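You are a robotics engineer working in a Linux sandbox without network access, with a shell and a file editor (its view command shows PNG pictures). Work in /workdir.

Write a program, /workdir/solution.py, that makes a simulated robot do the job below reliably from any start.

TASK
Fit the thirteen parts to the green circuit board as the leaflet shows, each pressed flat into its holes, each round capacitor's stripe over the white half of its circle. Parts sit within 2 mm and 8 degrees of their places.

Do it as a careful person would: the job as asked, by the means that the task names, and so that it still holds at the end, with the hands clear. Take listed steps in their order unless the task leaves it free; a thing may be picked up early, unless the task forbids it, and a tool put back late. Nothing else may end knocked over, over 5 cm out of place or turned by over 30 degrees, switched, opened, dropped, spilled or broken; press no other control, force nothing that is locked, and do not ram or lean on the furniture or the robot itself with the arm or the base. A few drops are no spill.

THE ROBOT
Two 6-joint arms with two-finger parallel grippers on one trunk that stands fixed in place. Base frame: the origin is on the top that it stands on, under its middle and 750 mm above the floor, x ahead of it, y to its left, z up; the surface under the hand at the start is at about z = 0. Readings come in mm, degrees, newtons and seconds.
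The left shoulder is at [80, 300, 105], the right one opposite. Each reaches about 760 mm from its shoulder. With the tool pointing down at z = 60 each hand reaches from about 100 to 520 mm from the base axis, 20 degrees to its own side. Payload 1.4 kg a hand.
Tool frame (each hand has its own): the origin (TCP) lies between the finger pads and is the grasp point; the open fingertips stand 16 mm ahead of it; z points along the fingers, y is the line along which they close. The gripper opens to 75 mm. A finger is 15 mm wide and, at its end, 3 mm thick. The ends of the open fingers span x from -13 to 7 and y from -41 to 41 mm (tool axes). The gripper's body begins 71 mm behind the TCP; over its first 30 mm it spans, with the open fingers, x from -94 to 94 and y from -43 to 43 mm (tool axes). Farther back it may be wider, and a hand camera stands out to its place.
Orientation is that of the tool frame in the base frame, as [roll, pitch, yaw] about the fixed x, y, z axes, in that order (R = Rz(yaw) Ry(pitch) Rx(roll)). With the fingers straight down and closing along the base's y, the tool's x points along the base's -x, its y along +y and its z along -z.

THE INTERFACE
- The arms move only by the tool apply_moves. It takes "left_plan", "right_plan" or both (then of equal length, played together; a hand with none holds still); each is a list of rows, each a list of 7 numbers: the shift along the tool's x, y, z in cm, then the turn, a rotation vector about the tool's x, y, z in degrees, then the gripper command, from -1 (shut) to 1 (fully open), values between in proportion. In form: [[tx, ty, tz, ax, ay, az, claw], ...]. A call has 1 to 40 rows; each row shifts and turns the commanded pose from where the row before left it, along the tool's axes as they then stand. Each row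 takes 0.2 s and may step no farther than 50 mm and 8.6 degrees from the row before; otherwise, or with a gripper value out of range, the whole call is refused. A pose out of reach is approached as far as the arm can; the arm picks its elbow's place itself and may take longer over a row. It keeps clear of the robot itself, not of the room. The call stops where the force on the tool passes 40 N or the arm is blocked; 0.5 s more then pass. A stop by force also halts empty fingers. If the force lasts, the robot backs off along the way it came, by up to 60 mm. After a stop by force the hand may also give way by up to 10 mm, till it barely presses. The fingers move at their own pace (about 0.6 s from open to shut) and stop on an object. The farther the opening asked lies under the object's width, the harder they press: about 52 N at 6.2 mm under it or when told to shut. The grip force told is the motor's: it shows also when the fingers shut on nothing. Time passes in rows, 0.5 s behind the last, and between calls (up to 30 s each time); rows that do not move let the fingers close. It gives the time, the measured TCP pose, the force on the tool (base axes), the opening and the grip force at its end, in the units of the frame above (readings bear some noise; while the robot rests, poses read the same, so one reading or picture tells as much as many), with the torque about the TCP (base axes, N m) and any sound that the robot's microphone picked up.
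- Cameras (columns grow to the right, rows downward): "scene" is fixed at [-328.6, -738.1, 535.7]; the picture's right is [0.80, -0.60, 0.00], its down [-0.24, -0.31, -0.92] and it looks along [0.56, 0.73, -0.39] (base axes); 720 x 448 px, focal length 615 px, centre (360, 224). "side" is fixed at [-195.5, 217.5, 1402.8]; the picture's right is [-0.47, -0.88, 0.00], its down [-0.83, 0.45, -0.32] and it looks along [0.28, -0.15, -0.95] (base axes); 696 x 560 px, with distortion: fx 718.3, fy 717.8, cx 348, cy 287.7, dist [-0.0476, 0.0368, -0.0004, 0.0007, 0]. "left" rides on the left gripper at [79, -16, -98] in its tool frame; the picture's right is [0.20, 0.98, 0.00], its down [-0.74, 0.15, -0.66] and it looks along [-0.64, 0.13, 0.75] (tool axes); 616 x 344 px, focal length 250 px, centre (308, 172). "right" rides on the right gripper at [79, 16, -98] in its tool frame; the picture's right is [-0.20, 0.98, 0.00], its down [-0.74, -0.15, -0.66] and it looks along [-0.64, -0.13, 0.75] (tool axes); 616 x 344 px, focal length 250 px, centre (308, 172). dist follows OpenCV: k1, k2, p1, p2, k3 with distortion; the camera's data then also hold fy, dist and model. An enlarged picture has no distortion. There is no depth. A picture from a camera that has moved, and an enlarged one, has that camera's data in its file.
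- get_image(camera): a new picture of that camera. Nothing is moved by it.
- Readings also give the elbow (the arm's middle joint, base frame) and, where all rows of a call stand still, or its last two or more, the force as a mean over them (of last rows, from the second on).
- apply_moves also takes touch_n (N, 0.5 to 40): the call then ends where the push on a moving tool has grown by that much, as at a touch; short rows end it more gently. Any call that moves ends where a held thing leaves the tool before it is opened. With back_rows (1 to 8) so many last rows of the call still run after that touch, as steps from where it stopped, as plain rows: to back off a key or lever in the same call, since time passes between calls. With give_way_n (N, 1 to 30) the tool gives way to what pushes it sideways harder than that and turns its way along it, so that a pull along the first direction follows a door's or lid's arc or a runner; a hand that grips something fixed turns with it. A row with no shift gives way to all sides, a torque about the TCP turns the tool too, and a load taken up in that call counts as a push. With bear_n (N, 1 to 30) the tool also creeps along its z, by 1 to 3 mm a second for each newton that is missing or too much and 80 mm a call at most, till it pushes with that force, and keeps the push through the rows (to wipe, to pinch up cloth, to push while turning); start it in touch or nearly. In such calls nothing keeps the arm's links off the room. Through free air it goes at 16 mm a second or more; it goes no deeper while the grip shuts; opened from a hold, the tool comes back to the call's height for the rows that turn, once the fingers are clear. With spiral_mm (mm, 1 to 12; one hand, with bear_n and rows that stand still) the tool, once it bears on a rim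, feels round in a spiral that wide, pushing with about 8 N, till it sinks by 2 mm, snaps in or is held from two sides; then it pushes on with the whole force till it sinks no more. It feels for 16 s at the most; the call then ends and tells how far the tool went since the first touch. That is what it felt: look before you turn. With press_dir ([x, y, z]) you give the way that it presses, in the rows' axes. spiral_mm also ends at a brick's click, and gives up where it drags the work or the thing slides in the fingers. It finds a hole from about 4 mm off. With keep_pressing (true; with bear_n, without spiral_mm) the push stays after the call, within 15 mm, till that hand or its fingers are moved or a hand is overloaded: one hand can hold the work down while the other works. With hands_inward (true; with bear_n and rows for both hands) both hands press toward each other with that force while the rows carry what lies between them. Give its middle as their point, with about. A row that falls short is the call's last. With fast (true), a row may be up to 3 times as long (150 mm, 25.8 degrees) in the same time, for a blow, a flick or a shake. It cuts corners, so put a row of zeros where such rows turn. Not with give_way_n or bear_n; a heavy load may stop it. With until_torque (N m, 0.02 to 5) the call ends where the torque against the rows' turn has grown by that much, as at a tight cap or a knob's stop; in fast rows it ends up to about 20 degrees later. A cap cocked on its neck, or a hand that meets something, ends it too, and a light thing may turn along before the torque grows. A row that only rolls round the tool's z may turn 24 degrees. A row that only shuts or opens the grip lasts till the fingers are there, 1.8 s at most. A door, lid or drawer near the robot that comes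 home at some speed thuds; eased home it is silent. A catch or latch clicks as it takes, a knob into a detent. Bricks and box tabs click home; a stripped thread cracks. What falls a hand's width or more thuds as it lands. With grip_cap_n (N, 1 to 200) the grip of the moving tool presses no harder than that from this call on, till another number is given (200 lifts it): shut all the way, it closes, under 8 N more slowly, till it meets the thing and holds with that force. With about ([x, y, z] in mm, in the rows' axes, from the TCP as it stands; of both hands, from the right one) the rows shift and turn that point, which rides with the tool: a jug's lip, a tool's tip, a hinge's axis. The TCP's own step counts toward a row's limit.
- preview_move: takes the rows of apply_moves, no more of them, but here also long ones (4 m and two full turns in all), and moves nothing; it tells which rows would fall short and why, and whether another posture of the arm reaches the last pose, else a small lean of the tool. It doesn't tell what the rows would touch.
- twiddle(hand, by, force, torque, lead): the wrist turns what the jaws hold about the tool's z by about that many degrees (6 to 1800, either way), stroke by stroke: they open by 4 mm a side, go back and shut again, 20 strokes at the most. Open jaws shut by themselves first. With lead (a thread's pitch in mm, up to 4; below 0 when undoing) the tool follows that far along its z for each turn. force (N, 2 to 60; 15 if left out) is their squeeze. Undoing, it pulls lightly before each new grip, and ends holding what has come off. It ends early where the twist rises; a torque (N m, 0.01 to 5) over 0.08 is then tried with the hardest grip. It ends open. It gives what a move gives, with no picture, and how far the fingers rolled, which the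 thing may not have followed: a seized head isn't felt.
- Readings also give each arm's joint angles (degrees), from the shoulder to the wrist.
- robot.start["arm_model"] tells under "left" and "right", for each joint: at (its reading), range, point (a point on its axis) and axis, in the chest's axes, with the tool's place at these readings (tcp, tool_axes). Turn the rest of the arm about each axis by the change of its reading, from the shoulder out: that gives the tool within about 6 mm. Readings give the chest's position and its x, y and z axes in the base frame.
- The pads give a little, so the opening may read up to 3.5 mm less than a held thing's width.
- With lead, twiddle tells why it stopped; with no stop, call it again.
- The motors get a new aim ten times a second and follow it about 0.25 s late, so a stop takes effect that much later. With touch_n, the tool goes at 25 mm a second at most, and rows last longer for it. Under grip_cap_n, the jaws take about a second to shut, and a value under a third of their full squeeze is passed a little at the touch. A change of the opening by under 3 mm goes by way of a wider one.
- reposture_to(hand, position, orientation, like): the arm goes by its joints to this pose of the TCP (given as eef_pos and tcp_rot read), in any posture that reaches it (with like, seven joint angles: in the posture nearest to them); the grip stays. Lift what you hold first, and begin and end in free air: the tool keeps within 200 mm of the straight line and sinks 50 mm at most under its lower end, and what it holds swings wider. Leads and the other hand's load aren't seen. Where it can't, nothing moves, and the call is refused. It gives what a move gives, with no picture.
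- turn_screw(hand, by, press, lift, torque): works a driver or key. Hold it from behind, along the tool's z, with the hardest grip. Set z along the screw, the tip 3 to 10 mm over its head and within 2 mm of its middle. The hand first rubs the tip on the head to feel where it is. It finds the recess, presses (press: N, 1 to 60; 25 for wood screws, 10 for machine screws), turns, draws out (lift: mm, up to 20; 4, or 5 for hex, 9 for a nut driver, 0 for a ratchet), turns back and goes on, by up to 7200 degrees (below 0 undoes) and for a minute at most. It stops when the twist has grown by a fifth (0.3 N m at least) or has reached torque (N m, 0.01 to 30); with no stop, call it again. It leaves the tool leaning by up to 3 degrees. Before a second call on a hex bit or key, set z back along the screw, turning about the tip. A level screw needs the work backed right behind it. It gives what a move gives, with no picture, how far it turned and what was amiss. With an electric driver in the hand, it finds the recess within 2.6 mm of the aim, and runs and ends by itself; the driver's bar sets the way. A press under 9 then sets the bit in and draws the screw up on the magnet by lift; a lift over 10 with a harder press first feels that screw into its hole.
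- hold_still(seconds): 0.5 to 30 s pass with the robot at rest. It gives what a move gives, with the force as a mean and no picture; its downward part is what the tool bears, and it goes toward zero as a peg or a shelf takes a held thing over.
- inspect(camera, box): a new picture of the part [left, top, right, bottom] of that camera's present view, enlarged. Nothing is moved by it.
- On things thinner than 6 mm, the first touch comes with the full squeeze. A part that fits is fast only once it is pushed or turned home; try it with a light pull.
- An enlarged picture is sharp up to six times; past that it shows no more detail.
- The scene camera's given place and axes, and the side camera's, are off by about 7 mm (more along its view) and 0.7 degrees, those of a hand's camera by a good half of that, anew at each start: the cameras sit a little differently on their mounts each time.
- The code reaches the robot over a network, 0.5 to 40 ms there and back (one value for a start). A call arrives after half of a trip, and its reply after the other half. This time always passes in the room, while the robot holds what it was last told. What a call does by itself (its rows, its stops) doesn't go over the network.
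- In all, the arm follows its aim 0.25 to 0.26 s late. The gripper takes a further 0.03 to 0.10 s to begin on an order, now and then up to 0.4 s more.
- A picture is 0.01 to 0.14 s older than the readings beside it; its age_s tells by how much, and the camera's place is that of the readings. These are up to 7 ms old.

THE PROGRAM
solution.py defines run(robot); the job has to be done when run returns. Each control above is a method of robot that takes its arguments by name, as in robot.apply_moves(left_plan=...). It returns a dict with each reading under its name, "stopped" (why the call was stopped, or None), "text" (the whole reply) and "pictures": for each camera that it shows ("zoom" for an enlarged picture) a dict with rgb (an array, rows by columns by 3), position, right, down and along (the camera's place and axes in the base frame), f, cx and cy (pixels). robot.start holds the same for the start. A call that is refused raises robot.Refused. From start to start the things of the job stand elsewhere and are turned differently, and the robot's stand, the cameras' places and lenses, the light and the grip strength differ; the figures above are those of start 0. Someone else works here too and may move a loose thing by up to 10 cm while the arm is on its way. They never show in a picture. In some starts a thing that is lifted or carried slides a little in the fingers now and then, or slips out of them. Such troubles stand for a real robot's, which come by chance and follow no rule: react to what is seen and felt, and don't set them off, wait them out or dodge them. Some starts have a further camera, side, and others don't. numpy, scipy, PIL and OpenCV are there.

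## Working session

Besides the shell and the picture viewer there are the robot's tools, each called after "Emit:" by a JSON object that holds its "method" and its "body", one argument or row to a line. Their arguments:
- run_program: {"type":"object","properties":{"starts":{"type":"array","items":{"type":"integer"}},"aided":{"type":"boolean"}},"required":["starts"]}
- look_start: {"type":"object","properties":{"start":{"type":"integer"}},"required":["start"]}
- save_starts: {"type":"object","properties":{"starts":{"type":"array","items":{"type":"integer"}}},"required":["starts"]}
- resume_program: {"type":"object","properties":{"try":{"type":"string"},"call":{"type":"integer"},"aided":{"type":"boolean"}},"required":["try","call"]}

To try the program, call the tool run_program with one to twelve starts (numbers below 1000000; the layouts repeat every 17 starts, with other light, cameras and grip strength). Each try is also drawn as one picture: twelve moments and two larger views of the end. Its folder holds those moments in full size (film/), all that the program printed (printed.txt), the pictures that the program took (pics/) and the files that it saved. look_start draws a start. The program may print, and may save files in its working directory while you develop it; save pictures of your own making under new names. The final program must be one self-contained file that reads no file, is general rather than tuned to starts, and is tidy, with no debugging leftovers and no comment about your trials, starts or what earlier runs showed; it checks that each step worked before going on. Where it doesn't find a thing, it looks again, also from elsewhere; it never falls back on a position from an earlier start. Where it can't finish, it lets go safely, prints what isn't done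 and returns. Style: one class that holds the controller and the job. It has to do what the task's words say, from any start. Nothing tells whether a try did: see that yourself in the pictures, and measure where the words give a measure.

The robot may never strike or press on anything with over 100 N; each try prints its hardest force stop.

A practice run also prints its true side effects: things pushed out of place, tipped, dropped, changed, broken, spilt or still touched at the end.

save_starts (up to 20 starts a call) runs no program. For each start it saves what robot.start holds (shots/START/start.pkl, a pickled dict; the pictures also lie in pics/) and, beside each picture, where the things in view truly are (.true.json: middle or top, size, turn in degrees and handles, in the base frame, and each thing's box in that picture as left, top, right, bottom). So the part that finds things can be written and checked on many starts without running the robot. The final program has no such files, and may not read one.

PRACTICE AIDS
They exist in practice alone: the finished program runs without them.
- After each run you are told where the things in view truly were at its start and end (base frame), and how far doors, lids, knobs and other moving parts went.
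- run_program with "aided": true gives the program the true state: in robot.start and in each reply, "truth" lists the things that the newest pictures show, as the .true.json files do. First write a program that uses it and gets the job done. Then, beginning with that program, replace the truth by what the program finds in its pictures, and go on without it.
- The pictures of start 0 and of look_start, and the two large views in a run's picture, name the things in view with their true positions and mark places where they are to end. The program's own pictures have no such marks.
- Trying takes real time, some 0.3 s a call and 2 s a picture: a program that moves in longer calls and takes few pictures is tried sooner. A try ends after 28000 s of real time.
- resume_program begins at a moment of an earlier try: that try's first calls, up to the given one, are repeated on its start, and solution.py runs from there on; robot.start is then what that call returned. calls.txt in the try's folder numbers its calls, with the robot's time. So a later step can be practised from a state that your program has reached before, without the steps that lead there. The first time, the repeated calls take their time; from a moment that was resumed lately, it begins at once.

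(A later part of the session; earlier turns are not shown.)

```bash
cd /workdir; cat src/m_control.py
```

```text
# ---------------------------------------------------------------- the controller and the job

REST = np.array([-55.0, -3.0, 96.0, 74.0, 90.0, 0.0])
SHOULDER = np.array([0.0, 1, 0, 0, 0, 0])
PUSHES, PULLS = (5.0, 14.0, 23.0), (32.0, 26.0, 20.0)
DETOUR, HOPELESS = 14.0, 24.0
CRUISE = 52.0


class Trouble(Exception):
    """A step did not go as meant."""


class NoWay(Trouble):
    """An arm found no free way, and is where it was."""


class Stopped(Trouble):
    """A move ended before its goal."""


class Blocked(Trouble):
    """Something kept the fingers from their place."""


class Missing(Trouble):
    """A part does not lie as it was thought to."""


class BoardFitter:
    """The controller of both arms, and the job."""

    def __init__(self, robot):
        self.robot = robot
        self.reply = robot.start
        self.rng = np.random.default_rng(0)
        self.aim = {hand: self.reading(hand) for hand in HANDS}
        self.width = {hand: OPEN for hand in HANDS}
        self.arm = {hand: arm_model(hand, USUAL_ERRORS) for hand in HANDS}
        self.white = {hand: np.ones(3) for hand in HANDS}
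        self.held = {hand: None for hand in HANDS}
        self.kinds = {name: build_kind(name) for name in KINDS}
        self.print_model, self.rimmed_model = board_model(), board_model(with_rim=True)
        self.board = None
        self.sightings = []
        self.parts = []
        self.stances = {}
        self.calls = {hand: 0 for hand in HANDS}
        self.goals, self.failures, self.margin_cut = [], [], 0.0
        self.fixed, self.fixtures, self.oddments = stand_blocks(), [], []
        self.walls, self.leaflet = [block(np.eye(4), (385, 900), 2000, (0, 106)), card_block(np.eye(4), 380, 2000)], None

    # ------------------------------------------------------------ readings

    def call(self, control, **arguments):
        """Use one of the robot's controls."""
        try:
            return getattr(self.robot, control)(**arguments)
        except self.robot.Refused as refusal:
            raise Trouble(f"{control} was refused: {refusal}") from None

    def reading(self, hand):
        R = Rotation.from_euler("xyz", self.reply[hand + "_tcp_rot"], degrees=True).as_matrix()
        return pose(R, self.reply[hand + "_eef_pos"])

    def opening(self, hand):
        return float(self.reply[hand + "_gripper_width"])

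    def joints(self, hand):
        return inverse(hand, self.reading(hand))[0]

    def aimed_joints(self, hand):
        return inverse(hand, self.aim[hand])[0]

    def joint_errors(self, hand, q, trail=0.0):
        return (error_causes(hand, q, trail) * self.arm[hand].joints).sum(-2)

    def true_joints(self, hand):
        q = self.joints(hand)
        return q + self.joint_errors(hand, q, q - self.aimed_joints(hand))

    def motor_joints(self, hand, q, trail=0.0):
        """The readings at which the joints truly stand at q."""
        return q - self.joint_errors(hand, q - self.arm[hand].joints[0], trail)

    def tool_at(self, hand, q):
        return self.arm[hand].foot @ forward(hand, q)

    def tool(self, hand):
        """The tool's true pose."""
        return self.tool_at(hand, self.true_joints(hand))

    def solve(self, hand, T):
        """True joint angles for tool poses, and the room that their readings have within the joints' ranges."""
        q, room = inverse(hand, inv(self.arm[hand].foot) @ T)
        motor = q - self.arm[hand].joints[0]
        return q, np.minimum(room + 3, np.minimum(motor - JOINT_LOW, JOINT_HIGH - motor).min(-1))

    # ------------------------------------------------------------ pictures

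    def look(self, hand, target=None, span=None):
        """A view from a hand's camera; with a target, enlarged to show so many mm around it from top to bottom."""
        if target is None:
            picture = self.call("get_image", camera=hand)["pictures"][hand]
        else:
            whole = self.lens(hand, self.tool(hand))
            pixel, depth = project(whole, np.asarray(target, float))
            size = np.array(whole.rgb.shape[1::-1])
            half = size / 2 * np.clip(span * whole.f / depth / size[1], 1 / 6, 1)
            middle = np.clip(pixel + 0.5, half, size - half)
            picture = self.call("inspect", camera=hand, box=np.r_[middle - half, middle + half].round(2).tolist())["pictures"]["zoom"]
        axes = rot(rotvec(np.stack([picture[name] for name in ("right", "down", "along")], 1)))
        q = inverse(hand, pose(axes @ camera_mount(hand)[:3, :3].T, self.reply[hand + "_eef_pos"]))[0]
        view = Record(rgb=picture["rgb"], f=picture["f"], centre=np.array([picture["cx"], picture["cy"]]) - 0.5, tones=None,
                      hand=hand, q=q, trail=q - self.aimed_joints(hand), white=self.white[hand], foot=self.arm[hand].foot, doubt=1e-3)
        view.tool = self.tool_at(hand, q + self.joint_errors(hand, q, view.trail))
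        view.camera = view.tool @ self.arm[hand].mount
        view.screens = [self.fingers(hand, view.tool), self.fingers(OTHER[hand], self.tool(OTHER[hand]))]
        view.balls = np.r_[self.body(hand)[:LINKS - 2], self.shadow(OTHER[hand], self.true_joints(OTHER[hand]))]
        return view

    def fingers(self, hand, T):
        return T, finger_screen(round(self.opening(hand)))

    def shadow(self, hand, q):
        """Balls that cover an arm but for its fingers."""
        return arm_balls(hand, self.arm[hand].foot, q, hand_balls(hand))

    def lens(self, hand, T):
        """The frame of a hand camera's whole picture at a tool pose."""
        picture = self.robot.start["pictures"][hand]
        return Record(rgb=picture["rgb"], f=picture["f"], centre=np.array([picture["cx"], picture["cy"]]) - 0.5,
                      camera=T @ self.arm[hand].mount)

    def shown(self, hand, T, points, border=12):
        """Which points a hand's camera shows, clear of its own fingers, from each of many tool poses."""
        view = self.lens(hand, np.eye(4))
        local = carry(inv(T), points)
        pixels, depth = project(view, local)
        shown = in_picture(view, pixels, border) & (depth > 50)
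        shown[shown] = ~hidden(finger_screen(round(self.width[hand])), local[shown], view.camera[:3, 3], 3.0)
        return shown

    def viewpoints(self, hand, points, near, far, steep, count=3000, margin=18.0, axes=np.eye(3)):
        """Free postures from which a hand's camera shows most of some points, and the camera's places there.

        It looks from a range of distances, and from a range of angles over the x-y plane of some axes.
        """
        target = np.mean(points, axis=0)
        rise = np.degrees(np.arcsin(self.rng.uniform(*np.sin(np.radians(steep)), count)))
        around, roll = axis_rot(2, self.rng.uniform(0, 360, (2, count)))
        facing = axes @ around @ axis_rot(1, 90 + rise) @ roll
        askance = rot(self.rng.uniform(-1, 1, (count, 3)) * (20, 25, 0))
        eyes = target - facing[:, :, 2] * self.rng.uniform(near, far, (count, 1))
        T = pose(facing @ askance, eyes) @ inv(self.arm[hand].mount)
        q, room = self.solve(hand, T)
        k = np.flatnonzero(room > 6)
        k = k[self.shown(hand, T[k], points).mean(1) > 0.8]
        k = k[self.height(hand, q[k]) > CRUISE + 5]
        k = k[self.clearance(hand, q[k]) > margin]
        return q[k], eyes[k]

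    # ------------------------------------------------------------ room

    def tool_balls(self, hand):
        balls = [finger_balls(self.width[hand]), hand_balls(hand)]
        part = self.held[hand]
        if part:
            balls.append(place_balls(part.grip, part.kind.balls))
        return np.concatenate(balls)

    def body(self, hand, q=None):
        return arm_balls(hand, self.arm[hand].foot, self.true_joints(hand) if q is None else q, self.tool_balls(hand))

    def blocks(self, without=None):
        """All obstacles. The margins round the things at the back are cut for a part that can't be had otherwise."""
        walls = [Record(pose=b.pose, half=b.half - self.margin_cut, round=False) for b in self.walls]
        return self.fixed + self.fixtures + walls + self.oddments + [p.block for p in self.parts if p.block and p is not without]

    @staticmethod
    def room_around(balls, blocks, other):
        """How far an arm's balls stay from blocks, from the arm itself and from other balls."""
        itself = ball_gaps(balls[..., :3, :], balls[..., LINKS:, :]) + 10
        other = other + (np.arange(other.shape[-2]) < LINKS)[:, None] * (0, 0, 0, 20)
        return np.minimum(np.minimum(gaps(balls[..., 3:, :], blocks), itself), ball_gaps(balls, other))

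    def guard_room(self, hand, q):
        return guard_gap(self.motor_joints(hand, q))

    def clearance(self, hand, q):
        return np.minimum(self.room_around(self.body(hand, q), self.blocks(), self.body(OTHER[hand])), self.guard_room(hand, q) + 4)

    def height(self, hand, q):
        """How high the lowest point of a hand and its load is."""
        balls = place_balls(self.tool_at(hand, q), self.tool_balls(hand))
        return (balls[..., 2] - balls[..., 3]).min(-1)

    def route(self, hand, start, goal, margin=14.0):
        """Corners of a free path between true joint angles, or None."""
        tests = [(measure, np.minimum(measure(hand, np.array([start, goal])) - 1.5, least), least)
                 for measure, least in ((self.height, CRUISE), (self.clearance, margin))]

        def free(way):
            path = np.r_[[start], joint_path(hand, [start, *way], 0.4)]
            T = forward(hand, path)
            near = np.stack([distance(T, T[k]) + 2 * angle_between(T, T[k]) for k in (0, -1)], 1)
            return all((measure(hand, path) >= np.minimum((ends + 0.12 * near).min(1), least)).all() for measure, ends, least in tests)

        if free([goal]):
            return [goal]
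        ends = forward(hand, np.array([start, goal]))
        for spread in (0.3, 0.6, 1.0, 1.6):
            lifts = self.rng.normal(size=(50, 1, 3)) * 40 + self.rng.normal(size=(50, 2, 3)) * 20 + (-20, 0, 70)
            pairs, room = inverse(hand, pose(None, spread * lifts) @ ends @ shift(0, 0, -30 * spread))
            pairs = pairs[room.min(1) > -60].clip(JOINT_LOW + 6, JOINT_HIGH - 6)
            middles = (start + goal) / 2 + spread * (self.rng.normal(size=(50, 1, 6)) * (12, 15, 15, 25, 20, 25) + (0, -12, 0, -10, 0, 0))
            middles = middles.clip(JOINT_LOW + 6, JOINT_HIGH - 6)
            ways = [*pairs, *middles, *(np.array([a, m[0], b]) for (a, b), m in zip(pairs, middles))]
            for way in sorted(ways, key=lambda way: np.abs(np.diff([start, *way, goal], axis=0)).max(1).sum()):
                if self.clearance(hand, way).min() > tests[1][1].min() and free([*way, goal]):
                    return [*way, goal]
        return None

    # ------------------------------------------------------------ moves

    def rows(self, hand, aims):
        """The plan that takes a hand's commanded pose through some poses, with its wanted opening or its grip."""
        claw = -1.0 if self.held[hand] else float(np.clip(2 * self.width[hand] / OPEN - 1, -1, 1))
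        poses = np.concatenate([[self.aim[hand]], aims])
        steps = untwist(inv(poses[:-1]) @ poses[1:]) / [10, 10, 10, 1, 1, 1]
        return {hand + "_plan": [row + [claw] for row in steps.tolist()]}

    def permitted(self, hand, commands):
        """How many of some closely spaced joint commands the robot's own guard lets pass."""
        picks = np.unique(np.linspace(0, len(commands) - 1, 40).round().astype(int))
        text = self.call("preview_move", **self.rows(hand, forward(hand, commands[picks])))["text"]
        short = re.search(r"fall short: rows? (\d+)", text)
        return picks[int(short[1]) - 1] if short else len(commands)

    def follow(self, hand, commands):
        """Lead the joints' commands through these values."""
        path = joint_path(hand, [self.aimed_joints(hand), *commands])
        for some in np.split(path, range(40, len(path), 40)):
            start, aims = self.joints(hand), forward(hand, some)
            self.reply = self.call("apply_moves", **self.rows(hand, aims))
            self.aim[hand] = aims[-1]
            self.calls[hand] += 1
            self.listen(hand, [start, *some])
            if self.reply["stopped"] or "out of reach" in self.reply["text"]:
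                reason = "was stopped" if self.reply["stopped"] else "fell short"
                self.aim[hand] = self.reading(hand)
                self.resume(hand)
                self.check_hold(hand)
                raise Stopped(f"the {hand} arm {reason}")

    def listen(self, hand, path):
        """Keep track of which parts are fast as an arm's joints go along a path: one snaps as it goes home, and pops as it comes out."""
        heard, part = str(self.reply.get("heard")), self.held[hand]
        if "snap" in heard and part:
            part.fast = True
        if "pop" in heard:
            q = joint_path(hand, [path[0], *path], 0.3)
            swept = place_balls(self.tool_at(hand, q + self.joint_errors(hand, q)), self.tool_balls(hand)).reshape(-1, 4)
            fitted = [other for other in self.parts if other.fitted]
            near = [other for other in fitted if gaps(swept, [other.block]) < 12] + [part] * bool(part)
            for suspect in near or fitted:
                suspect.fast = suspect.sure = False

    def resume(self, hand, after=0):
        """Set the commanded pose anew, to where the tool is: it drifts over many calls, and is unknown after a stop."""
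        if self.calls[hand] >= after:
            with suppress(Trouble):
                T, q = self.reading(hand), self.joints(hand)
                self.reply = self.call("reposture_to", hand=hand, position=list(self.reply[hand + "_eef_pos"]),
                                       orientation=list(self.reply[hand + "_tcp_rot"]), like=list(self.reply[hand + "_joint angles"]))
                self.aim[hand], self.calls[hand] = T, 0
                self.listen(hand, [q])

    def set_fingers(self, hand, width):
        self.width[hand] = min(width, OPEN)
        self.follow(hand, [self.aimed_joints(hand)] * 2)

    def travel(self, hand, goal, onward=()):
        """Go through free air to true joint angles, provided that the arm may go on from there to some tool poses."""
        self.resume(hand, after=10)
        self.arm[hand] = arm_model(hand, self.arm[hand].errors)
        start = self.true_joints(hand)
        for margin in (14.0, 26.0, 40.0):
            way = self.route(hand, start, goal, margin)
            if way is None:
                break
            way = np.array([start, *way])
            leads = usual_lead(hand, way[1:], np.diff(way, axis=0))
            path = joint_path(hand, [self.aimed_joints(hand), *(self.motor_joints(hand, way[1:], -leads) + leads)])
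            further = [self.motor_joints(hand, self.solve(hand, T)[0]) for T in onward]
            whole = np.r_[path, joint_path(hand, [path[-1], path[-1], *further])]
            passed = self.permitted(hand, whole)
            if passed == len(whole):
                return self.run_along(hand, np.r_[[self.aimed_joints(hand)], path])
            if passed >= len(path) - 1:
                break
        raise NoWay(f"no free way for the {hand} arm")

    def run_along(self, hand, path):
        """Follow a path of joint commands and ease in at its end; if something is in the way, go back."""
        try:
            self.follow(hand, np.r_[path[1:-1], path[-2] + (path[-1] - path[-2]) * np.array([[0.7], [0.93], [1.0]])])
        except Missing:
            raise
        except Trouble as trouble:
            reached = np.argmin(np.abs(path - self.joints(hand)).max(1))
            self.follow(hand, path[:max(reached, 1)][::-1])
            self.resume(hand)
            raise NoWay(trouble) from None

    def approach(self, hand, hover, T):
        """Travel to a hover from which the tool is to go on to T. Should the step fail, such poses are avoided."""
        self.goals.append((hand, T))
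        self.travel(hand, self.solve(hand, hover)[0], [T])

    def tour(self, hand, postures):
        """Go to each of some postures that has a free way, the nearest first, and yield there."""
        todo = list(postures)
        if todo:
            self.rest(OTHER[hand])
        while todo:
            try:
                self.travel(hand, todo.pop(np.argmin(np.abs(todo - self.true_joints(hand)).max(1))))
            except NoWay:
                continue
            yield

    def is_out(self, hand):
        return np.abs(self.true_joints(hand) - REST).max() > 6

    def rest(self, hand):
        """Bring an arm to its rest; if it finds no way, the other one makes room."""
        if self.is_out(hand):
            try:
                self.travel(hand, REST)
            except NoWay:
                for each in filter(self.is_out, (OTHER[hand], hand)):
                    self.travel(each, REST)

    def straight(self, hand, T, stride):
        """Commands that take the tool straight to a true pose, each joint's leading by its friction."""
        start = self.tool(hand)
        count = int(max(distance(start, T), 2 * angle_between(start, T)) / stride) + 2
        q, room = self.solve(hand, blend(start, T, np.sin(np.pi / 2 * np.linspace(0, 1, count + 1)[1:] ** 1.2)))
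        if room.min() < -2:
            raise Trouble(f"the {hand} arm can't reach that far")
        lead = usual_lead(hand, q[-1], (q[-1] - self.true_joints(hand)) / 0.3)
        return self.motor_joints(hand, np.r_[q, q[-1:]], -lead) + lead

    def glide(self, hand, T, stride=10.0, bias=0.0):
        self.follow(hand, self.straight(hand, T, stride) + bias)

    def strain(self, hand, q, lead):
        """Let the joints' commands run ahead of true joint angles, at which the tool is held up, by a lead."""
        goal = self.motor_joints(hand, q, -lead) + lead
        self.follow(hand, np.linspace(self.aimed_joints(hand), goal, 5)[[1, 2, 3, 4, 4]])

    def relax(self, hand):
        self.follow(hand, [self.joints(hand)])

    def lift_for(self, hand, T):
        """The shortest way up from a tool pose that leaves the fingers well clear of all things."""
        lifts = way_up(T) * np.arange(16, 70, 3)[:, None]
        hovers = pose(None, lifts) @ T
        clear = np.minimum(skin_gaps(hovers, self.width[hand], self.blocks()), 11)
        return lifts[np.argmax(clear + 3 * np.minimum(self.solve(hand, hovers)[1] - 2, 0))]

    def hover_for(self, hand, T, back):
        """A pose, back from T by a vector and a little askew, from which every joint has some way to go to T."""
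        hovers = shift(back) @ T @ twist(self.rng.uniform(-1, 1, (200, 6)) * (1.0, 1.0, 1.0, 3.0, 3.0, 3.0))
        q, room = self.solve(hand, hovers)
        way = np.abs(q - self.solve(hand, T)[0]) / (0.7, 1.5, 1.5, 1.5, 1.5, 1.5)
        return hovers[np.argmax(np.minimum(way, 1.2).min(1) + 0.1 * np.minimum(way, 1).sum(1) + np.minimum(room - 3, 0))]

    def joint_miss(self, hand, T):
        return np.clip(self.solve(hand, T)[0] - self.true_joints(hand), -1.2, 1.2)

    def dock(self, hand, hover, T, tolerance):
        """Come by a hover to a pose, anew until the fingertips lie within a tolerance along the tool's axes."""
        bias = 0.0
        for attempt in range(5):
            self.glide(hand, hover)
            self.glide(hand, T, 6.0, bias)
            miss = carry(inv(T) @ self.tool(hand), [[0, 0, TIP]])[0] - (0, 0, TIP)
            if (np.abs(miss) < np.multiply(tolerance, 1 + 0.3 * attempt)).all():
                return
            if np.linalg.norm(miss) > 7 - attempt:
                break
            bias = np.clip(bias + 0.7 * self.joint_miss(hand, T), -1.5, 1.5)
        self.glide(hand, hover)
        raise Blocked(f"the {hand} fingers did not get to their place")
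```

```bash
cd /workdir; cat src/n_calibrate.py src/o_survey.py
```

```text
    # ------------------------------------------------------------ finding the board, and the arms' errors by it

    def withdraw(self):
        """Bring both hands back from where they start."""
        for hand in HANDS:
            self.resume(hand)
            back = inverse(hand, pose(TOOL_DOWN, [250, self.reading(hand)[1, 3], 140]))[0]
            self.follow(hand, [back])
            self.rest(hand)

    def sight_board(self, hand, guess, reach):
        """Look at the board and keep what that tells; False if it doesn't show."""
        view = self.look(hand, guess[:3, 3], 150 + reach)
        fit = locate_board(self.print_model, view, guess, reach)
        if fit and fit.support > 0.45 and fit.length > 250:
            self.sightings.append(sighting(view, fit))
            self.board = fit.pose if self.board is None else self.board
            return True
        return False

    def learn_errors(self):
        self.board, errors = fit_errors(self.sightings, self.board, {hand: self.arm[hand].errors for hand in HANDS})
        self.arm = {hand: arm_model(hand, errors[hand]) for hand in HANDS}

    def find_board(self):
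        for y in (150, 400, -150, 0, 280, -350, 550):
            hand = "left" if y > 0 else "right"
            q, eyes = self.viewpoints(hand, corners(60, 150, 0.0) + (270, y, 0), 260, 360, (55, 90), 6000)
            if len(q):
                self.rest(OTHER[hand])
                self.travel(hand, q[np.argmax(eyes[:, 2])])
                if any(self.sight_board(hand, guess, 45) for guess in board_candidates(self.look(hand))):
                    return self.learn_errors()
        raise Trouble("the board was not found")

    def calibrate(self, hand, count=20):
        """Look at the board from many different postures."""
        self.rest(OTHER[hand])
        points = carry(self.board, [(u, v, 0) for _, u, v in STEPS])
        q = self.viewpoints(hand, points, 150, 520, (28, 90), 16000, 24.0)[0]
        spaced, apart, todo = q / (15, 20, 25, 30, 30, 45), np.full(len(q), 1e9), []
        for _ in range(min(count, len(q))):
            k = np.argmax(apart)
            apart = np.minimum(apart, np.linalg.norm(spaced - spaced[k], axis=1))
            todo.append(q[k])
        for _ in self.tour(hand, todo):
            seen = sum(s.hand == hand for s in self.sightings)
            if self.sight_board(hand, self.board, 50 if seen < 3 else 18) and (seen < 4 or seen % 4 == 0):
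                self.learn_errors()
        self.learn_errors()
        if sum(s.hand == hand for s in self.sightings) < 5:
            raise Trouble(f"the {hand} camera saw too little of the board")

    # ------------------------------------------------------------ finding the parts

    def scan(self, spots, count):
        """Whole pictures from above that between them show each of some spots from several places."""
        for hand in HANDS:
            self.rest(hand)
        hands, postures, eyes, worth = [], [], [], []
        for hand in (hand for hand in HANDS if not self.held[hand]):
            self.width[hand] = OPEN
            q, places = (np.concatenate(a) for a in zip(*(self.viewpoints(hand, [spot], 230, 380, (60, 90), 300)
                                                          for spot in self.rng.choice(spots, 40))))
            rays = spots - places[:, None]
            steep = ramp(-unit(rays)[..., 2], 0.6, 0.9) * ramp(np.linalg.norm(rays, axis=-1), 600, 350)
            if self.leaflet:
                lines = spots[:, None] - rays[:, :, None] * np.array([[0.05], [0.15], [0.3], [0.5]])
                steep *= gaps(as_balls(lines), self.walls, 1.0) > 0
            hands += [hand] * len(q)
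            postures += list(q)
            eyes += list(places)
            worth += list(steep * self.shown(hand, self.tool_at(hand, q), spots, 6))
        need, fresh, chosen, views = np.ones(len(spots)), np.ones(len(eyes)), [], []
        for _ in range(min(count, len(eyes))):
            k = np.argmax(fresh * (worth @ need))
            need *= 1 - 0.6 * worth[k]
            fresh *= ramp(np.linalg.norm(eyes - eyes[k], axis=1), 10, 130)
            chosen.append(k)
        for hand in HANDS:
            for _ in self.tour(hand, [postures[k] for k in chosen if hands[k] == hand]):
                views.append(self.look(hand))
        return views

    def two_views(self, spot, span, hands=HANDS):
        """Close views of a spot from two sides, by the hand that gets there best."""
        for near, far in ((140, 230), (200, 340), (280, 480)):
            for hand in sorted(hands, key=lambda hand: (abs(spot[1] - SIDE[hand] * BASE_Y) - 120 * self.is_out(hand))):
                if self.held[hand]:
                    continue
                self.rest(OTHER[hand])
                self.width[hand] = OPEN
                q, eyes = self.viewpoints(hand, corners(16, 16, 10) + spot, near, far, (42, 85), 5000)
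                outlooks, views = unit(eyes - spot), []
                cost = -4 * self.unblocked(spot, eyes) - 1.5 * outlooks[:, 2]
                for _ in range(4 if len(q) > 10 else 0):
                    k = np.argmin(cost + np.abs(q - self.true_joints(hand)).max(1) / 80)
                    apart = np.degrees(np.arccos(np.clip(outlooks @ outlooks[k], -1, 1)))
                    try:
                        self.travel(hand, q[k])
                    except NoWay:
                        cost += 3 * ramp(apart, 25, 10)
                        continue
                    views.append(self.look(hand, spot, span))
                    views[-1].doubt = 0.8
                    if len(views) == 2:
                        return views
                    cost += 5 * ramp(apart, 45, 0)
        return []

    def unblocked(self, spot, eyes):
        """The share of the sight lines to a spot's surroundings that no obstacle crosses, for each eye."""
        ends = corners(9, 9, 0.0)[::2] + spot
        lines = ends[:, None] + unit(eyes[:, None] - ends)[:, :, None] * np.array([8, 16, 25, 36, 50, 75, 110.0])[:, None]
        blocks = [b for b in self.blocks() if gaps(as_balls(spot[None]), [b]) > 1]
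        return (gaps(as_balls(lines), blocks, 5.0) > 0).mean(1)

    def screen(self, view, without=None, fixtures=False):
        """A view with the parts, and maybe the fixtures, that may hide things in it."""
        screens = [block_screen(b, 2.5) for b in self.fixtures[:3] if fixtures]
        for part in self.parts:
            pixel, depth = project(view, carry(part.pose, [part.kind.model.middle])[0])
            if part is not without and part.block and in_picture(view, pixel, -1.3 * part.kind.model.radius * view.f / max(depth, 40)):
                screens.append((part.pose, part.kind.model.body))
        return screened(view, screens)

    def examine(self, spot, kinds, doubt=6.0):
        """Look closely at a spot; the best fit of one of some kinds of part there, or None."""
        floor = floor_heights(self.fixtures, spot)
        centre = np.r_[spot[:2], floor + 10]
        half = max(kind.model.radius for kind in kinds) + 2.5 * doubt
        views = [self.screen(view, fixtures=True) for view in self.two_views(centre, 2 * half)]
        if not views:
            return None
        maps = [cue_maps(view, centre, half) for view in views]
        trials = [(*rough_poses(kind, maps, centre, floor, self.rng, doubt, 4000), kind) for kind in kinds]
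        fits = []
        for poses, _, kind in sorted(trials, key=lambda trial: -trial[1][0])[:3]:
            fit = find_pose(kind, views, maps, poses)
            if fit and fit.score > max([15] + [0.5 * other.score for other in fits]):
                fit = improve(kind, fit, views, maps, self.rng)
                fit.kind, fit.quality = kind, fit.support + 0.2 * fit.colour
                fits.append(fit)
        return best_fit(fit for fit in fits if fit.support > 0.44 and fit.quality > 0.52 and fit.score > 55)

    def lacking(self, quality=0.0):
        """The kinds of which not all parts are found, by fits of some quality."""
        found = [part.kind.name for part in self.parts if part.quality > quality]
        return [kind for name, kind in self.kinds.items() if found.count(name) < [step[0] for step in STEPS].count(name)]

    def take_in(self, fit):
        """Note a part that was found. Of too many of one kind, the loose one that fits worst is dropped."""
        part = Record(kind=fit.kind, quality=fit.quality, slot=None, grip=None, fitted=False, fast=False, sure=True, hemmed=False)
        self.lay(part, fit.pose)
        self.oddments = [b for b in self.oddments if not covered(b, fit.pose[:3, 3], 10)]
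        wanted = any(kind is fit.kind for kind in self.lacking())
        self.parts.append(part)
        if not wanted:
            self.forget(min((p for p in self.loose() if p.kind is fit.kind), key=lambda p: p.quality))

    def loose(self):
        return [part for part in self.parts if not part.fitted and not self.holder(part)]

    def forget(self, part):
        self.parts = [other for other in self.parts if other is not part]

    def survey(self, around=None):
        """Look for the parts that are lacking, all over the bench or round a place."""
        cells = bench_cells(self.board)
        spots = cells[15:190:13, 40:-35:13].reshape(-1, 3)
        if around is not None:
            spots = spots[np.argsort(np.linalg.norm(spots - around, axis=1))[:50]]
        views = self.scan(spots, 16 if around is None else 5)
        if not self.leaflet:
            self.leaflet = find_leaflet(views, self.board, self.rng)
            self.walls = [self.leaflet, *back_blocks(self.board)]
        chart = chart_bench(views, cells, self.fixtures + self.fixed[1:], self.walls)
        for part in self.loose():
            if chart.odd[footprint(part.kind, part.pose, cells, 0)].mean() < 0.25:
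                self.forget(part)
        tries = np.zeros(chart.odd.shape)
        place = self.board[:3, 3] if around is None else around
        unlikely = ramp(np.linalg.norm(cells - place, axis=-1), *((470, 520) if around is None else (110, 200)))
        for _ in range(32 if around is None else 6):
            for part in self.loose():
                chart.small &= ~footprint(part.kind, part.pose, cells, 6)
            depth = blob_depths(chart)
            merit = np.minimum(depth, 8) + 0.15 * depth - 6 * unlikely - 3 * tries
            merit[(depth < 5) | (cells[..., 0] > 515)] = -np.inf
            near = 1 - np.linalg.norm(cells - self.tool(max(HANDS, key=self.is_out))[:3, 3], axis=-1) / 120
            k = np.unravel_index(np.argmax(merit + near * (merit > 8)), merit.shape)
            if merit[k] < (2 if self.lacking() else 7) or not self.lacking(0.68):
                break
            fit = self.examine(cells[k], self.kinds.values())
            if fit:
                self.take_in(fit)
            tries += np.linalg.norm(cells - cells[k], axis=-1) < (9 if fit else 12 + depth[k])
        unknown = [b for b in blob_blocks(chart) if not any(covered(b, part.pose[:3, 3]) for part in self.parts)]
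        radius = np.inf if around is None else 110
        self.oddments = [b for b in self.oddments if distance(b.pose, shift(place)) > radius]
        self.oddments += [b for b in unknown if distance(b.pose, shift(place)) <= radius]

    def comb_board(self, around, radius):
        """Look for lacking parts on the board and its holder, where the map of the bench tells nothing."""
        spots = carry(self.board, [(u, v, 0) for u in np.linspace(-100, 100, 6) for v in (-40, 0, 40)])
        apart = np.linalg.norm((spots - around)[:, :2], axis=1)
        for spot in spots[np.argsort(apart)[:(apart < radius).sum()]]:
            fit = self.lacking() and self.examine(spot, self.lacking(), 12.0)
            if fit:
                self.take_in(fit)
```

```bash
cd /workdir; cat src/p_plan.py src/r_job.py
```

```text
    # ------------------------------------------------------------ choosing grasps

    def ill_fame(self, hand, T):
        """A cost for tool poses near those at which a hand has failed."""
        return sum(4 * ramp(distance(T, P), 25, 3) * ramp(angle_between(T, P), 40, 5) for by, P in self.failures if by == hand)

    def pose_cost(self, hand, part, T, widths, slack=0.0):
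        """How awkward tool poses are for a hand that comes down to them with these openings, were all gaps wider by a slack."""
        (q, above), room = self.solve(hand, np.stack([T, shift(0, 0, 35) @ T]))
        blocks, other = self.blocks(part), self.body(OTHER[hand], REST)
        terms = (lambda k: 4 * shortfall(slack + self.guard_room(hand, np.stack([q[k], above[k]])).min(0), 1, 16),
                 lambda k: 2 * shortfall(slack + self.room_around(self.shadow(hand, q[k]), blocks, other), 4, 20),
                 lambda k: 0.5 * shortfall(slack + skin_gaps(T[k], widths[k], blocks), 0.3, 1.2),
                 lambda k: 3 * shortfall(slack + skin_gaps(shift(0, 0, 4) @ T[k], widths[k], blocks), 0.8, 4.5),
                 lambda k: 8 * ramp(slack + skin_gaps(pose(None, 15 * way_up(T[k])) @ T[k], widths[k], blocks), 3.0, -0.5))
        cost = 2 * shortfall(room.min(0), 3, 14) + 5 * (1 + T[:, 2, 2]) + self.ill_fame(hand, T)
        for term in terms:
            k = np.flatnonzero(np.isfinite(cost))
            if len(k):
                cost[k] += term(k)
        return cost

    def pick_grasps(self, hand, part, P, lean=45):
        """The grasps by which a hand can take a part that lies at P, their costs and their openings."""
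        G = grasps(part.kind, P, lean)
        G = G[(carry(P @ G, [[TIP_MIDDLE, 0, TIP]])[:, 0, 2] > 0) & (self.solve(hand, P @ G)[1] > 3)]
        cost = hold_cost(part.kind, G)
        G, cost = G[np.isfinite(cost)], cost[np.isfinite(cost)]
        widths = grasp_width(part.kind, G)
        wide, narrow = (self.pose_cost(hand, part, P @ G, widths + extra) + extra_cost for extra, extra_cost in ((14, 0), (7, 1)))
        if lean < 60 and not np.isfinite(np.r_[wide, narrow]).any():
            return self.pick_grasps(hand, part, P, 62)
        return Record(poses=G, cost=cost + np.minimum(wide, narrow), openings=widths + np.where(wide <= narrow, 14, 7))

    def slot_costs(self, hand, part, G):
        """For each way round that a part may sit in its place, how awkward grasps are there."""
        lean = 4 * shortfall(-G[:, 2, 2], np.cos(np.radians(36)), np.cos(np.radians(12)))
        low = 3 * shortfall(carry(G, [[x, 0, TIP] for x in FINGER[0, 1:3]])[..., 2].min(1), 0.3, 5.0)
        return np.array([lean + low + self.pose_cost(hand, part, self.board @ part.slot @ way @ G, grasp_width(part.kind, G) + 5)
                         for way in part.kind.symmetries])

    def slot_grasps(self, hand, part):
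        """A choice of the grasps with which a hand can fit a part, and their costs."""
        G = grasps(part.kind, np.eye(4), 31)
        G = G[(np.abs(G[:, 2, 1]) < 0.01) & (carry(G, [[TIP_MIDDLE, 0, TIP]])[:, 0, 2] > 3)]
        cost = 1.5 * hold_cost(part.kind, G)
        G, cost = G[np.isfinite(cost)], cost[np.isfinite(cost)]
        cost += self.slot_costs(hand, part, G).min(0)
        k = np.argsort(cost)[:min(400, np.isfinite(cost).sum())]
        return G[k], cost[k]

    def pair_cost(self, giver, kind, given, taken):
        """How tight it is for the other hand to take a part by these grasps while the giver holds it by one."""
        D, cost = inv(given) @ taken, np.zeros(len(taken))
        own, widths = grasp_width(kind, given), grasp_width(kind, taken)
        for width in np.unique(widths):
            k, least = np.flatnonzero(widths == width), np.full(len(taken), np.inf)
            for open_own, open_other, back in ((0, 0, 0), (0, 12, 0), (12, 0, 0), (0, 12, 14), (12, 0, 14)):
                if len(k):
                    fingers, bodies = hand_gaps(giver, own + open_own, OTHER[giver], width + open_other, D[k] @ shift(0, 0, -back))
                    least[k] = np.minimum(least[k], np.minimum(fingers, bodies / 4))
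                    k = k[least[k] > 0.8]
            cost[widths == width] = 5 * shortfall(least[widths == width], 0.8, 4.0)
        return cost

    def stance(self, hand, q):
        return arm_balls(hand, self.arm[hand].foot, q, np.r_[finger_balls(40), hand_balls(hand)])

    def air_blocks(self):
        return self.fixed + self.walls + [block(np.eye(4), 2000, 2000, (0, 40))]

    def middle_stances(self, hand):
        """Free tool poses of a hand in the air between the arms, and their joint angles."""
        if hand not in self.stances:
            T = pose(Rotation.random(60000, random_state=0).as_matrix(), self.rng.uniform((170, -190, 80), (330, 190, 260), (60000, 3)))
            q, room = self.solve(hand, T)
            T, q = T[room > 8], q[room > 8]
            free = self.room_around(self.stance(hand, q), self.air_blocks(), self.body(OTHER[hand], REST)) > 22
            free &= guard_gap(q) > 25
            self.stances[hand] = T[free], q[free]
        return self.stances[hand]

    def meeting(self, giver, D):
        """The giver's joint angles at which the other hand best reaches the pose D in the giver's tool frame, or None."""
        taker = OTHER[giver]
        T, q = self.middle_stances(giver)
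        other, room = self.solve(taker, T @ D)
        T, q, other, room = T[room > 8], q[room > 8], other[room > 8], room[room > 8]
        if not len(T):
            return None
        room = np.minimum(room, self.solve(taker, T @ D @ shift(0, 0, -50))[1])
        one, two = self.stance(giver, q), self.stance(taker, other)
        apart = np.minimum(self.room_around(two, self.air_blocks(), one[:, :LINKS]), ball_gaps(one, two[:, :LINKS]) - 20)
        apart = np.minimum(apart, guard_gap(other) - 10)
        over_board = (np.abs(carry(inv(self.board), T[:, :3, 3])[:, :2]) < np.add(BOARD_HALF, 25)).all(1)
        cost = shortfall(room, 6, 22) + shortfall(apart, 6, 30) + T[:, 2, 3] / 150 + 0.3 * over_board
        cost += self.ill_fame(giver, T)
        return q[np.argmin(cost)] if np.isfinite(cost.min()) else None

    def plan_handover(self, giver, part, given, given_cost):
        """The best pair of one of the giver's grasps and a grasp with which the other hand can fit the part, or None."""
        taken, taken_cost = self.slot_grasps(OTHER[giver], part)
        if not (len(taken) and len(given)):
            return None
        costs, unpaired = taken_cost + given_cost[:, None], np.ones(len(given), bool)
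        for _ in range(len(given) + 25):
            a, b = np.unravel_index(np.argmin(costs + 0.3 * unpaired[:, None]), costs.shape)
            if not np.isfinite(costs[a, b]):
                break
            if unpaired[a]:
                costs[a] += self.pair_cost(giver, part.kind, given[a], taken)
                unpaired[a] = False
                continue
            joints = self.meeting(giver, inv(given[a]) @ taken[b])
            if joints is not None:
                return Record(cost=costs[a, b] + 2, given=a, taken=taken[b], joints=joints)
            costs[np.ix_(angle_between(given, given[a]) < 5, angle_between(taken, taken[b]) < 5)] = np.inf
        return None

    def plan_pick(self, part, P):
        """The best way to take a part that lies at P: to fit it at once, to hand it over, or only to move it."""
        options = {hand: self.pick_grasps(hand, part, P) for hand in HANDS}
        options = {hand: option for hand, option in options.items() if np.isfinite(option.cost).any()}
        plans = []

        def offer(hand, k, cost):
            plans.append(Record(cost=cost, hand=hand, grasp=options[hand].poses[k], opening=options[hand].openings[k]))

        for hand, option in options.items():
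            k = np.argsort(option.cost)[:1500]
            direct = option.cost[k] + self.slot_costs(hand, part, option.poses[k]).min(0)
            offer(hand, k[np.argmin(direct)], direct.min())
            offer(hand, k[0], option.cost[k[0]] + DETOUR)
        for hand, option in options.items():
            if min(plan.cost for plan in plans) > option.cost.min() + 3:
                k = varied(option.poses, option.cost, 70)
                handover = self.plan_handover(hand, part, option.poses[k], option.cost[k])
                if handover:
                    offer(hand, k[handover.given], handover.cost)
        return min(plans, key=lambda plan: plan.cost, default=None)

    def spot_cost(self, part, spots):
        """How awkward it would be to take a part from some spots on the bench."""
        around = [b for b in self.blocks(part) if b.pose[2, 3] + b.half[2] > 3]
        balls = np.c_[spots[:, :2], np.tile([8.0, 0.0], (len(spots), 1))][:, None]
        room = np.minimum(gaps(balls, around, 90.0), rod_gaps(np.abs(balls), GUARD_STAND) - 15) - part.kind.model.radius
        reach = np.hypot(spots[:, 0] - BASE_X, np.abs(spots[:, 1]) - BASE_Y)
        return 8 * ramp(room, 55, -10) ** 2 + 12 * ramp(reach, 380, 620) + 3 * ramp(reach, 190, 110) + 8 * ramp(spots[:, 0], 380, 530)

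    def grasp_outlook(self, part, spots, spins):
        """The cost that a plain grasp of a part is likely to have at some spots, once it has turned by roughly each of some angles."""
        yaws = np.arange(0, 180, 15)
        R = axis_rot(2, np.r_[yaws, yaws + 180])[:, None] @ TOOL_DOWN @ axis_rot(1, np.arange(-30, 31, 15))
        tips = np.c_[spots[:, :2], floor_heights(self.fixtures, spots) + 4.5]
        T = (pose(R, tips[:, None, None]) @ shift(-TIP_MIDDLE, 0, -TIP)).reshape(-1, 4, 4)
        costs = np.array([self.pose_cost(hand, part, T, np.full(len(T), part.kind.size[:2].max() + 8)) for hand in HANDS])
        costs = costs.reshape(2, len(spots), 2, len(yaws), -1).min((0, 2, 4)).clip(0, 16)
        closing = (part.pose @ grasps(part.kind, part.pose, 62))[:, :2, 1]
        fitting = np.unique(np.round(np.degrees(np.arctan2(-closing[:, 0], closing[:, 1])) / 15)).astype(int)
        turned = costs[:, (fitting + np.arange(len(yaws))[:, None]) % len(yaws)].min(-1, initial=16)
        odds = np.exp(3 * np.cos(np.radians(2 * (yaws[:, None] - spins)))) + 1.5
        return turned @ (odds / odds.sum(0))

    def shoves(self, part):
        """The steps by which a part is free to slide, where to push it for each, and how much worse off it would be after that.

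        On a short step it may be pushed off its middle, so that it turns.
        """
        points = carry(part.pose, np.r_[part.kind.body, part.kind.tips])
        centre, floor = carry(part.pose, [part.kind.centre])[0], max(points[:, 2].min(), 0)
        points[:, 2] = np.maximum(points[:, 2], floor + 4)
        steps = (self.board[:3, :3] @ axis_rot(2, np.arange(0, 360, 10)))[:, None, :, 0] * np.arange(0, 91, 10)[:, None]
        free = gaps(as_balls(points + steps[:, :, None]), [b for b in self.blocks(part) if b.pose[2, 3] + b.half[2] > floor + 4])
        is_open = np.logical_and.accumulate((free >= np.clip(free[0, 0] - 1.5, -2.5, 2.0)) | (np.arange(10) == 0), axis=1)
        is_open &= (steps[..., 0] >= min(0, -5 - centre[0])) & (steps[..., 0] <= max(0, 400 - centre[0]))
        steps, sides = steps[is_open & np.isin(np.arange(10), (2, 3, 4, 6, 9))], np.array([0, -1, 1])
        spots, lengths = centre + np.r_[[np.zeros(3)], steps], np.linalg.norm(steps, axis=1)[:, None]
        costs = self.grasp_outlook(part, spots, 35 * sides) + 0.7 * self.spot_cost(part, spots)[:, None]
        costs = costs[1:] - costs[0, 0] + lengths / 60 + np.where(sides, np.where(lengths < 35, 1, np.inf), 0)
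        right, backs = np.cross(unit(steps), UP), np.arange(-15, 35.0)
        offsets = right[:, None] * (sides * ((carry(part.pose, part.kind.body) - centre) @ right.T).max(0)[:, None] * 0.7)[..., None]
        lines = centre + offsets[:, :, None] - unit(steps)[:, None, None] * backs[:, None]
        reach = np.where(gaps(as_balls(lines)[..., None, :], [part_block(part.kind, part.pose, PIN_LENGTH)]) < 1, backs, 0).max(-1)
        touches = centre + offsets - unit(steps)[:, None] * reach[..., None]
        return np.repeat(steps, len(sides), axis=0), touches.reshape(-1, 3), costs.ravel()

    def shove_poses(self, part, steps, touches, styles):
        """Where shut fingertips begin and end shoves in some styles: a gap to the part, a height, a lean (x and y) and a yaw."""
        heights, (gap, height, *_, yaw) = carry(part.pose, part.kind.body)[:, 2], styles.T
        tips = touches - unit(steps) * gap[:, None]
        tips[:, 2] = np.maximum(floor_heights(self.fixtures, tips), heights.min()) + height
        T = pose(rot(np.c_[styles[:, 2:4], 0 * yaw]) @ axis_rot(2, yaw) @ TOOL_DOWN, tips) @ shift(-TIP_MIDDLE, 0, -TIP)
        return T, pose(None, steps + unit(steps) * (gap - 2)[:, None]) @ T, tips[:, 2] < heights.max() - 2.5

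    def plan_shove(self, hand, part, steps, touches, costs, count=1500):
        """The best way for a hand to shove a part by one of some steps, or None. Tries that nearly fit are varied until they do."""
        low, high = np.array([(4, 2.5, -45, -45, -360), (26, 7, 45, 45, 360)])
        picks, styles = self.rng.integers(len(steps), size=count), self.rng.uniform(low, high, (count, 5))
        for slack in (14, 9, 5, 2, 0, 0):
            starts, ends, low_enough = self.shove_poses(part, steps[picks], touches[picks], styles)
            cost = np.where(low_enough, costs[picks] + styles[:, 0] / 12, np.inf)
            cost += shortfall(slack + skin_gaps(starts, 0, [part_block(part.kind, part.pose, PIN_LENGTH)]), 2.0, 3.5)
            for T in (starts, ends):
                k = np.flatnonzero(np.isfinite(cost))
                if len(k):
                    cost[k] += self.pose_cost(hand, part, T[k], 0.0 * k, slack) / 3
            if not np.isfinite(cost).any():
                return None
            k, odds = np.argmin(cost), np.exp((cost.min() - cost) / 3)
            plan = Record(cost=cost[k], hand=hand, start=starts[k], end=ends[k], step=steps[picks[k]], touch=touches[picks[k]])
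            kept = self.rng.choice(count, count, p=odds / odds.sum())
            jitter = self.rng.normal(size=(count, 5)) * (2, 1, 4, 4, 6) * self.rng.uniform(0, 1 + slack / 8, (count, 1))
            picks, styles = picks[kept], np.clip(styles[kept] + jitter, low, high)
        return plan

    def plan_drag(self, part):
        """The best way to shove a part to a better spot, or failing that to one that is little worse; or None."""
        steps, touches, costs = self.shoves(part)
        plans = []
        for most in (-5, -2, -2, 0, 2, 5):
            k = np.flatnonzero(costs < most)
            if len(k) and min((plan.cost for plan in plans), default=np.inf) > 2 * most + 4:
                plans += filter(None, [self.plan_shove(hand, part, steps[k], touches[k], costs[k]) for hand in HANDS])
        return min(plans, key=lambda plan: plan.cost, default=None)

    # ------------------------------------------------------------ the job

    def take(self, part):
        """Pick a loose part up, or shove it to where that is easier."""
        plan = self.plan_pick(part, part.pose)
        on_board = covered(self.fixtures[2], part.pose[:3, 3])
        shove = None if on_board or (plan and plan.cost < HOPELESS) else self.plan_drag(part)
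        if shove and (not plan or plan.cost > HOPELESS + 3 * (shove.cost + 1)):
            self.drag(part, shove)
        elif plan:
            self.pick(part, plan)
        else:
            self.margin_cut = min(self.margin_cut + 2, 8)
            raise Missing(f"no hand can take the {part.kind.name}")

    def bring(self, hand, part):
        """Take a held part one step on toward its place."""
        grasp = inv(part.grip)[None]
        direct = self.slot_costs(hand, part, grasp).min() + hold_cost(part.kind, grasp)[0].clip(0, 5)
        handover = self.plan_handover(hand, part, grasp, np.zeros(1)) if direct > 4 and part.handovers < 2 else None
        if part.strikes > 3:
            self.put_down(hand, part)
        elif handover and handover.cost + 2 * part.handovers < direct:
            self.hand_over(hand, part, handover)
        elif not np.isfinite(direct):
            self.put_down(hand, part)
        elif not part.shown and (part.kind.round or part.strikes >= 1):
            self.present(hand, part)
        else:
            self.insert(hand, part)

    def find_again(self, part):
        self.forget(part)
        spot = carry(part.pose, [part.kind.centre])[0]
        fit = self.examine(spot, [part.kind], 8.0)
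        if fit:
            self.take_in(fit)
        else:
            self.survey(spot)
            self.comb_board(spot, 90)

    def advance(self, part):
        hand = self.holder(part)
        if hand:
            self.bring(hand, part)
        elif part.fitted and part.sure:
            self.tamp(part)
        elif part.fitted:
            self.verify(part)
        elif part.hemmed:
            part.hemmed = False
            self.survey(carry(part.pose, [part.kind.centre])[0])
        elif part.sure:
            self.take(part)
        else:
            self.find_again(part)

    def recover(self):
        """After a step went wrong: see what the hands still hold, and get them clear."""
        self.failures += self.goals
        for hand in sorted(HANDS, key=lambda hand: bool(self.held[hand])):
            with suppress(Trouble):
                self.check_hold(hand)
            with suppress(Trouble):
                if not self.held[hand] and distance(self.tool(hand), self.tool(OTHER[hand])) < 60:
                    self.glide(hand, self.tool(hand) @ shift(0, 0, -35))
                elif self.height(hand, self.true_joints(hand)) < CRUISE - 10:
                    self.rise(hand, 40)

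    def occupant(self, slot):
        return next((part for part in self.parts if part.fitted and distance(part.slot, slot) < 1), None)

    def is_done(self, slot):
        part = self.occupant(slot)
        return bool(part) and part.sure and part.fast

    def fit_step(self, name, slot):
        """Fit one part of a kind to a place and see that it sits there; False if that fails again and again."""
        self.failures, self.margin_cut, patience = [], 0.0, 60.0
        while patience > 0:
            if self.is_done(slot):
                return True
            self.goals, part = [], self.occupant(slot)
            loose = (part for part in self.parts if part.kind.name == name and not part.fitted)
            part = part or min(loose, key=lambda part: (not self.holder(part), distance(part.pose, self.board @ slot)), default=None)
            patience -= 1 if part else 15
            try:
                if part:
                    part.slot = slot
                    self.advance(part)
                else:
                    self.survey()
                    if patience < 40:
                        self.comb_board(self.board[:3, 3], np.inf)
            except Trouble as trouble:
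                self.report(trouble)
                if part and self.holder(part):
                    part.strikes += 0.4 if isinstance(trouble, NoWay) else 1
                elif part and isinstance(trouble, Missing):
                    part.sure = False
                elif part and isinstance(trouble, (Blocked, Stopped)):
                    part.hemmed = not part.fitted
                self.recover()
        return False

    def report(self, trouble):
        print(f"{self.reply['time_s']:.0f} s: {trouble}")

    def persist(self, action, *arguments):
        """Do something, with up to two more tries; False if none works."""
        for _ in range(3):
            self.goals = []
            try:
                action(*arguments)
                return True
            except Trouble as trouble:
                self.report(trouble)
                self.recover()
        return False

    def prepare(self):
        self.find_board()
        for hand in HANDS:
            self.calibrate(hand)
            self.white[hand] = grey_tint(self.look(hand).rgb)
        self.fixtures = fixture_blocks(self.board)

    def empty_hands(self):
        for hand in HANDS:
            if self.held[hand]:
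                self.put_down(hand, self.held[hand])

    def go_over(self, steps):
        """See to it that each of some places has its part, fast and seen to sit well; False if there was nothing left to try."""
        todo = [step for step in steps if step.setbacks < 2 and not self.is_done(step.slot)]
        for step in todo:
            step.setbacks += not self.fit_step(step.name, step.slot)
            self.persist(self.empty_hands)
        return bool(todo)

    def work(self):
        steps = [Record(name=name, slot=shift(u, v, 0), setbacks=0) for name, u, v in STEPS]
        if self.persist(self.withdraw) and self.persist(self.prepare):
            for step in steps:
                self.go_over([earlier for earlier in steps if self.occupant(earlier.slot)] + [step])
            for part in self.parts:
                part.sure = False
            for _ in range(6):
                if not self.go_over(steps):
                    break
        for hand in HANDS:
            self.persist(self.rest, hand)
        undone = [step.name for step in steps if not self.is_done(step.slot)]
        print("Not fitted: " + ", ".join(undone) if undone else "All parts are fitted.")


def run(robot):
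    BoardFitter(robot).work()
```

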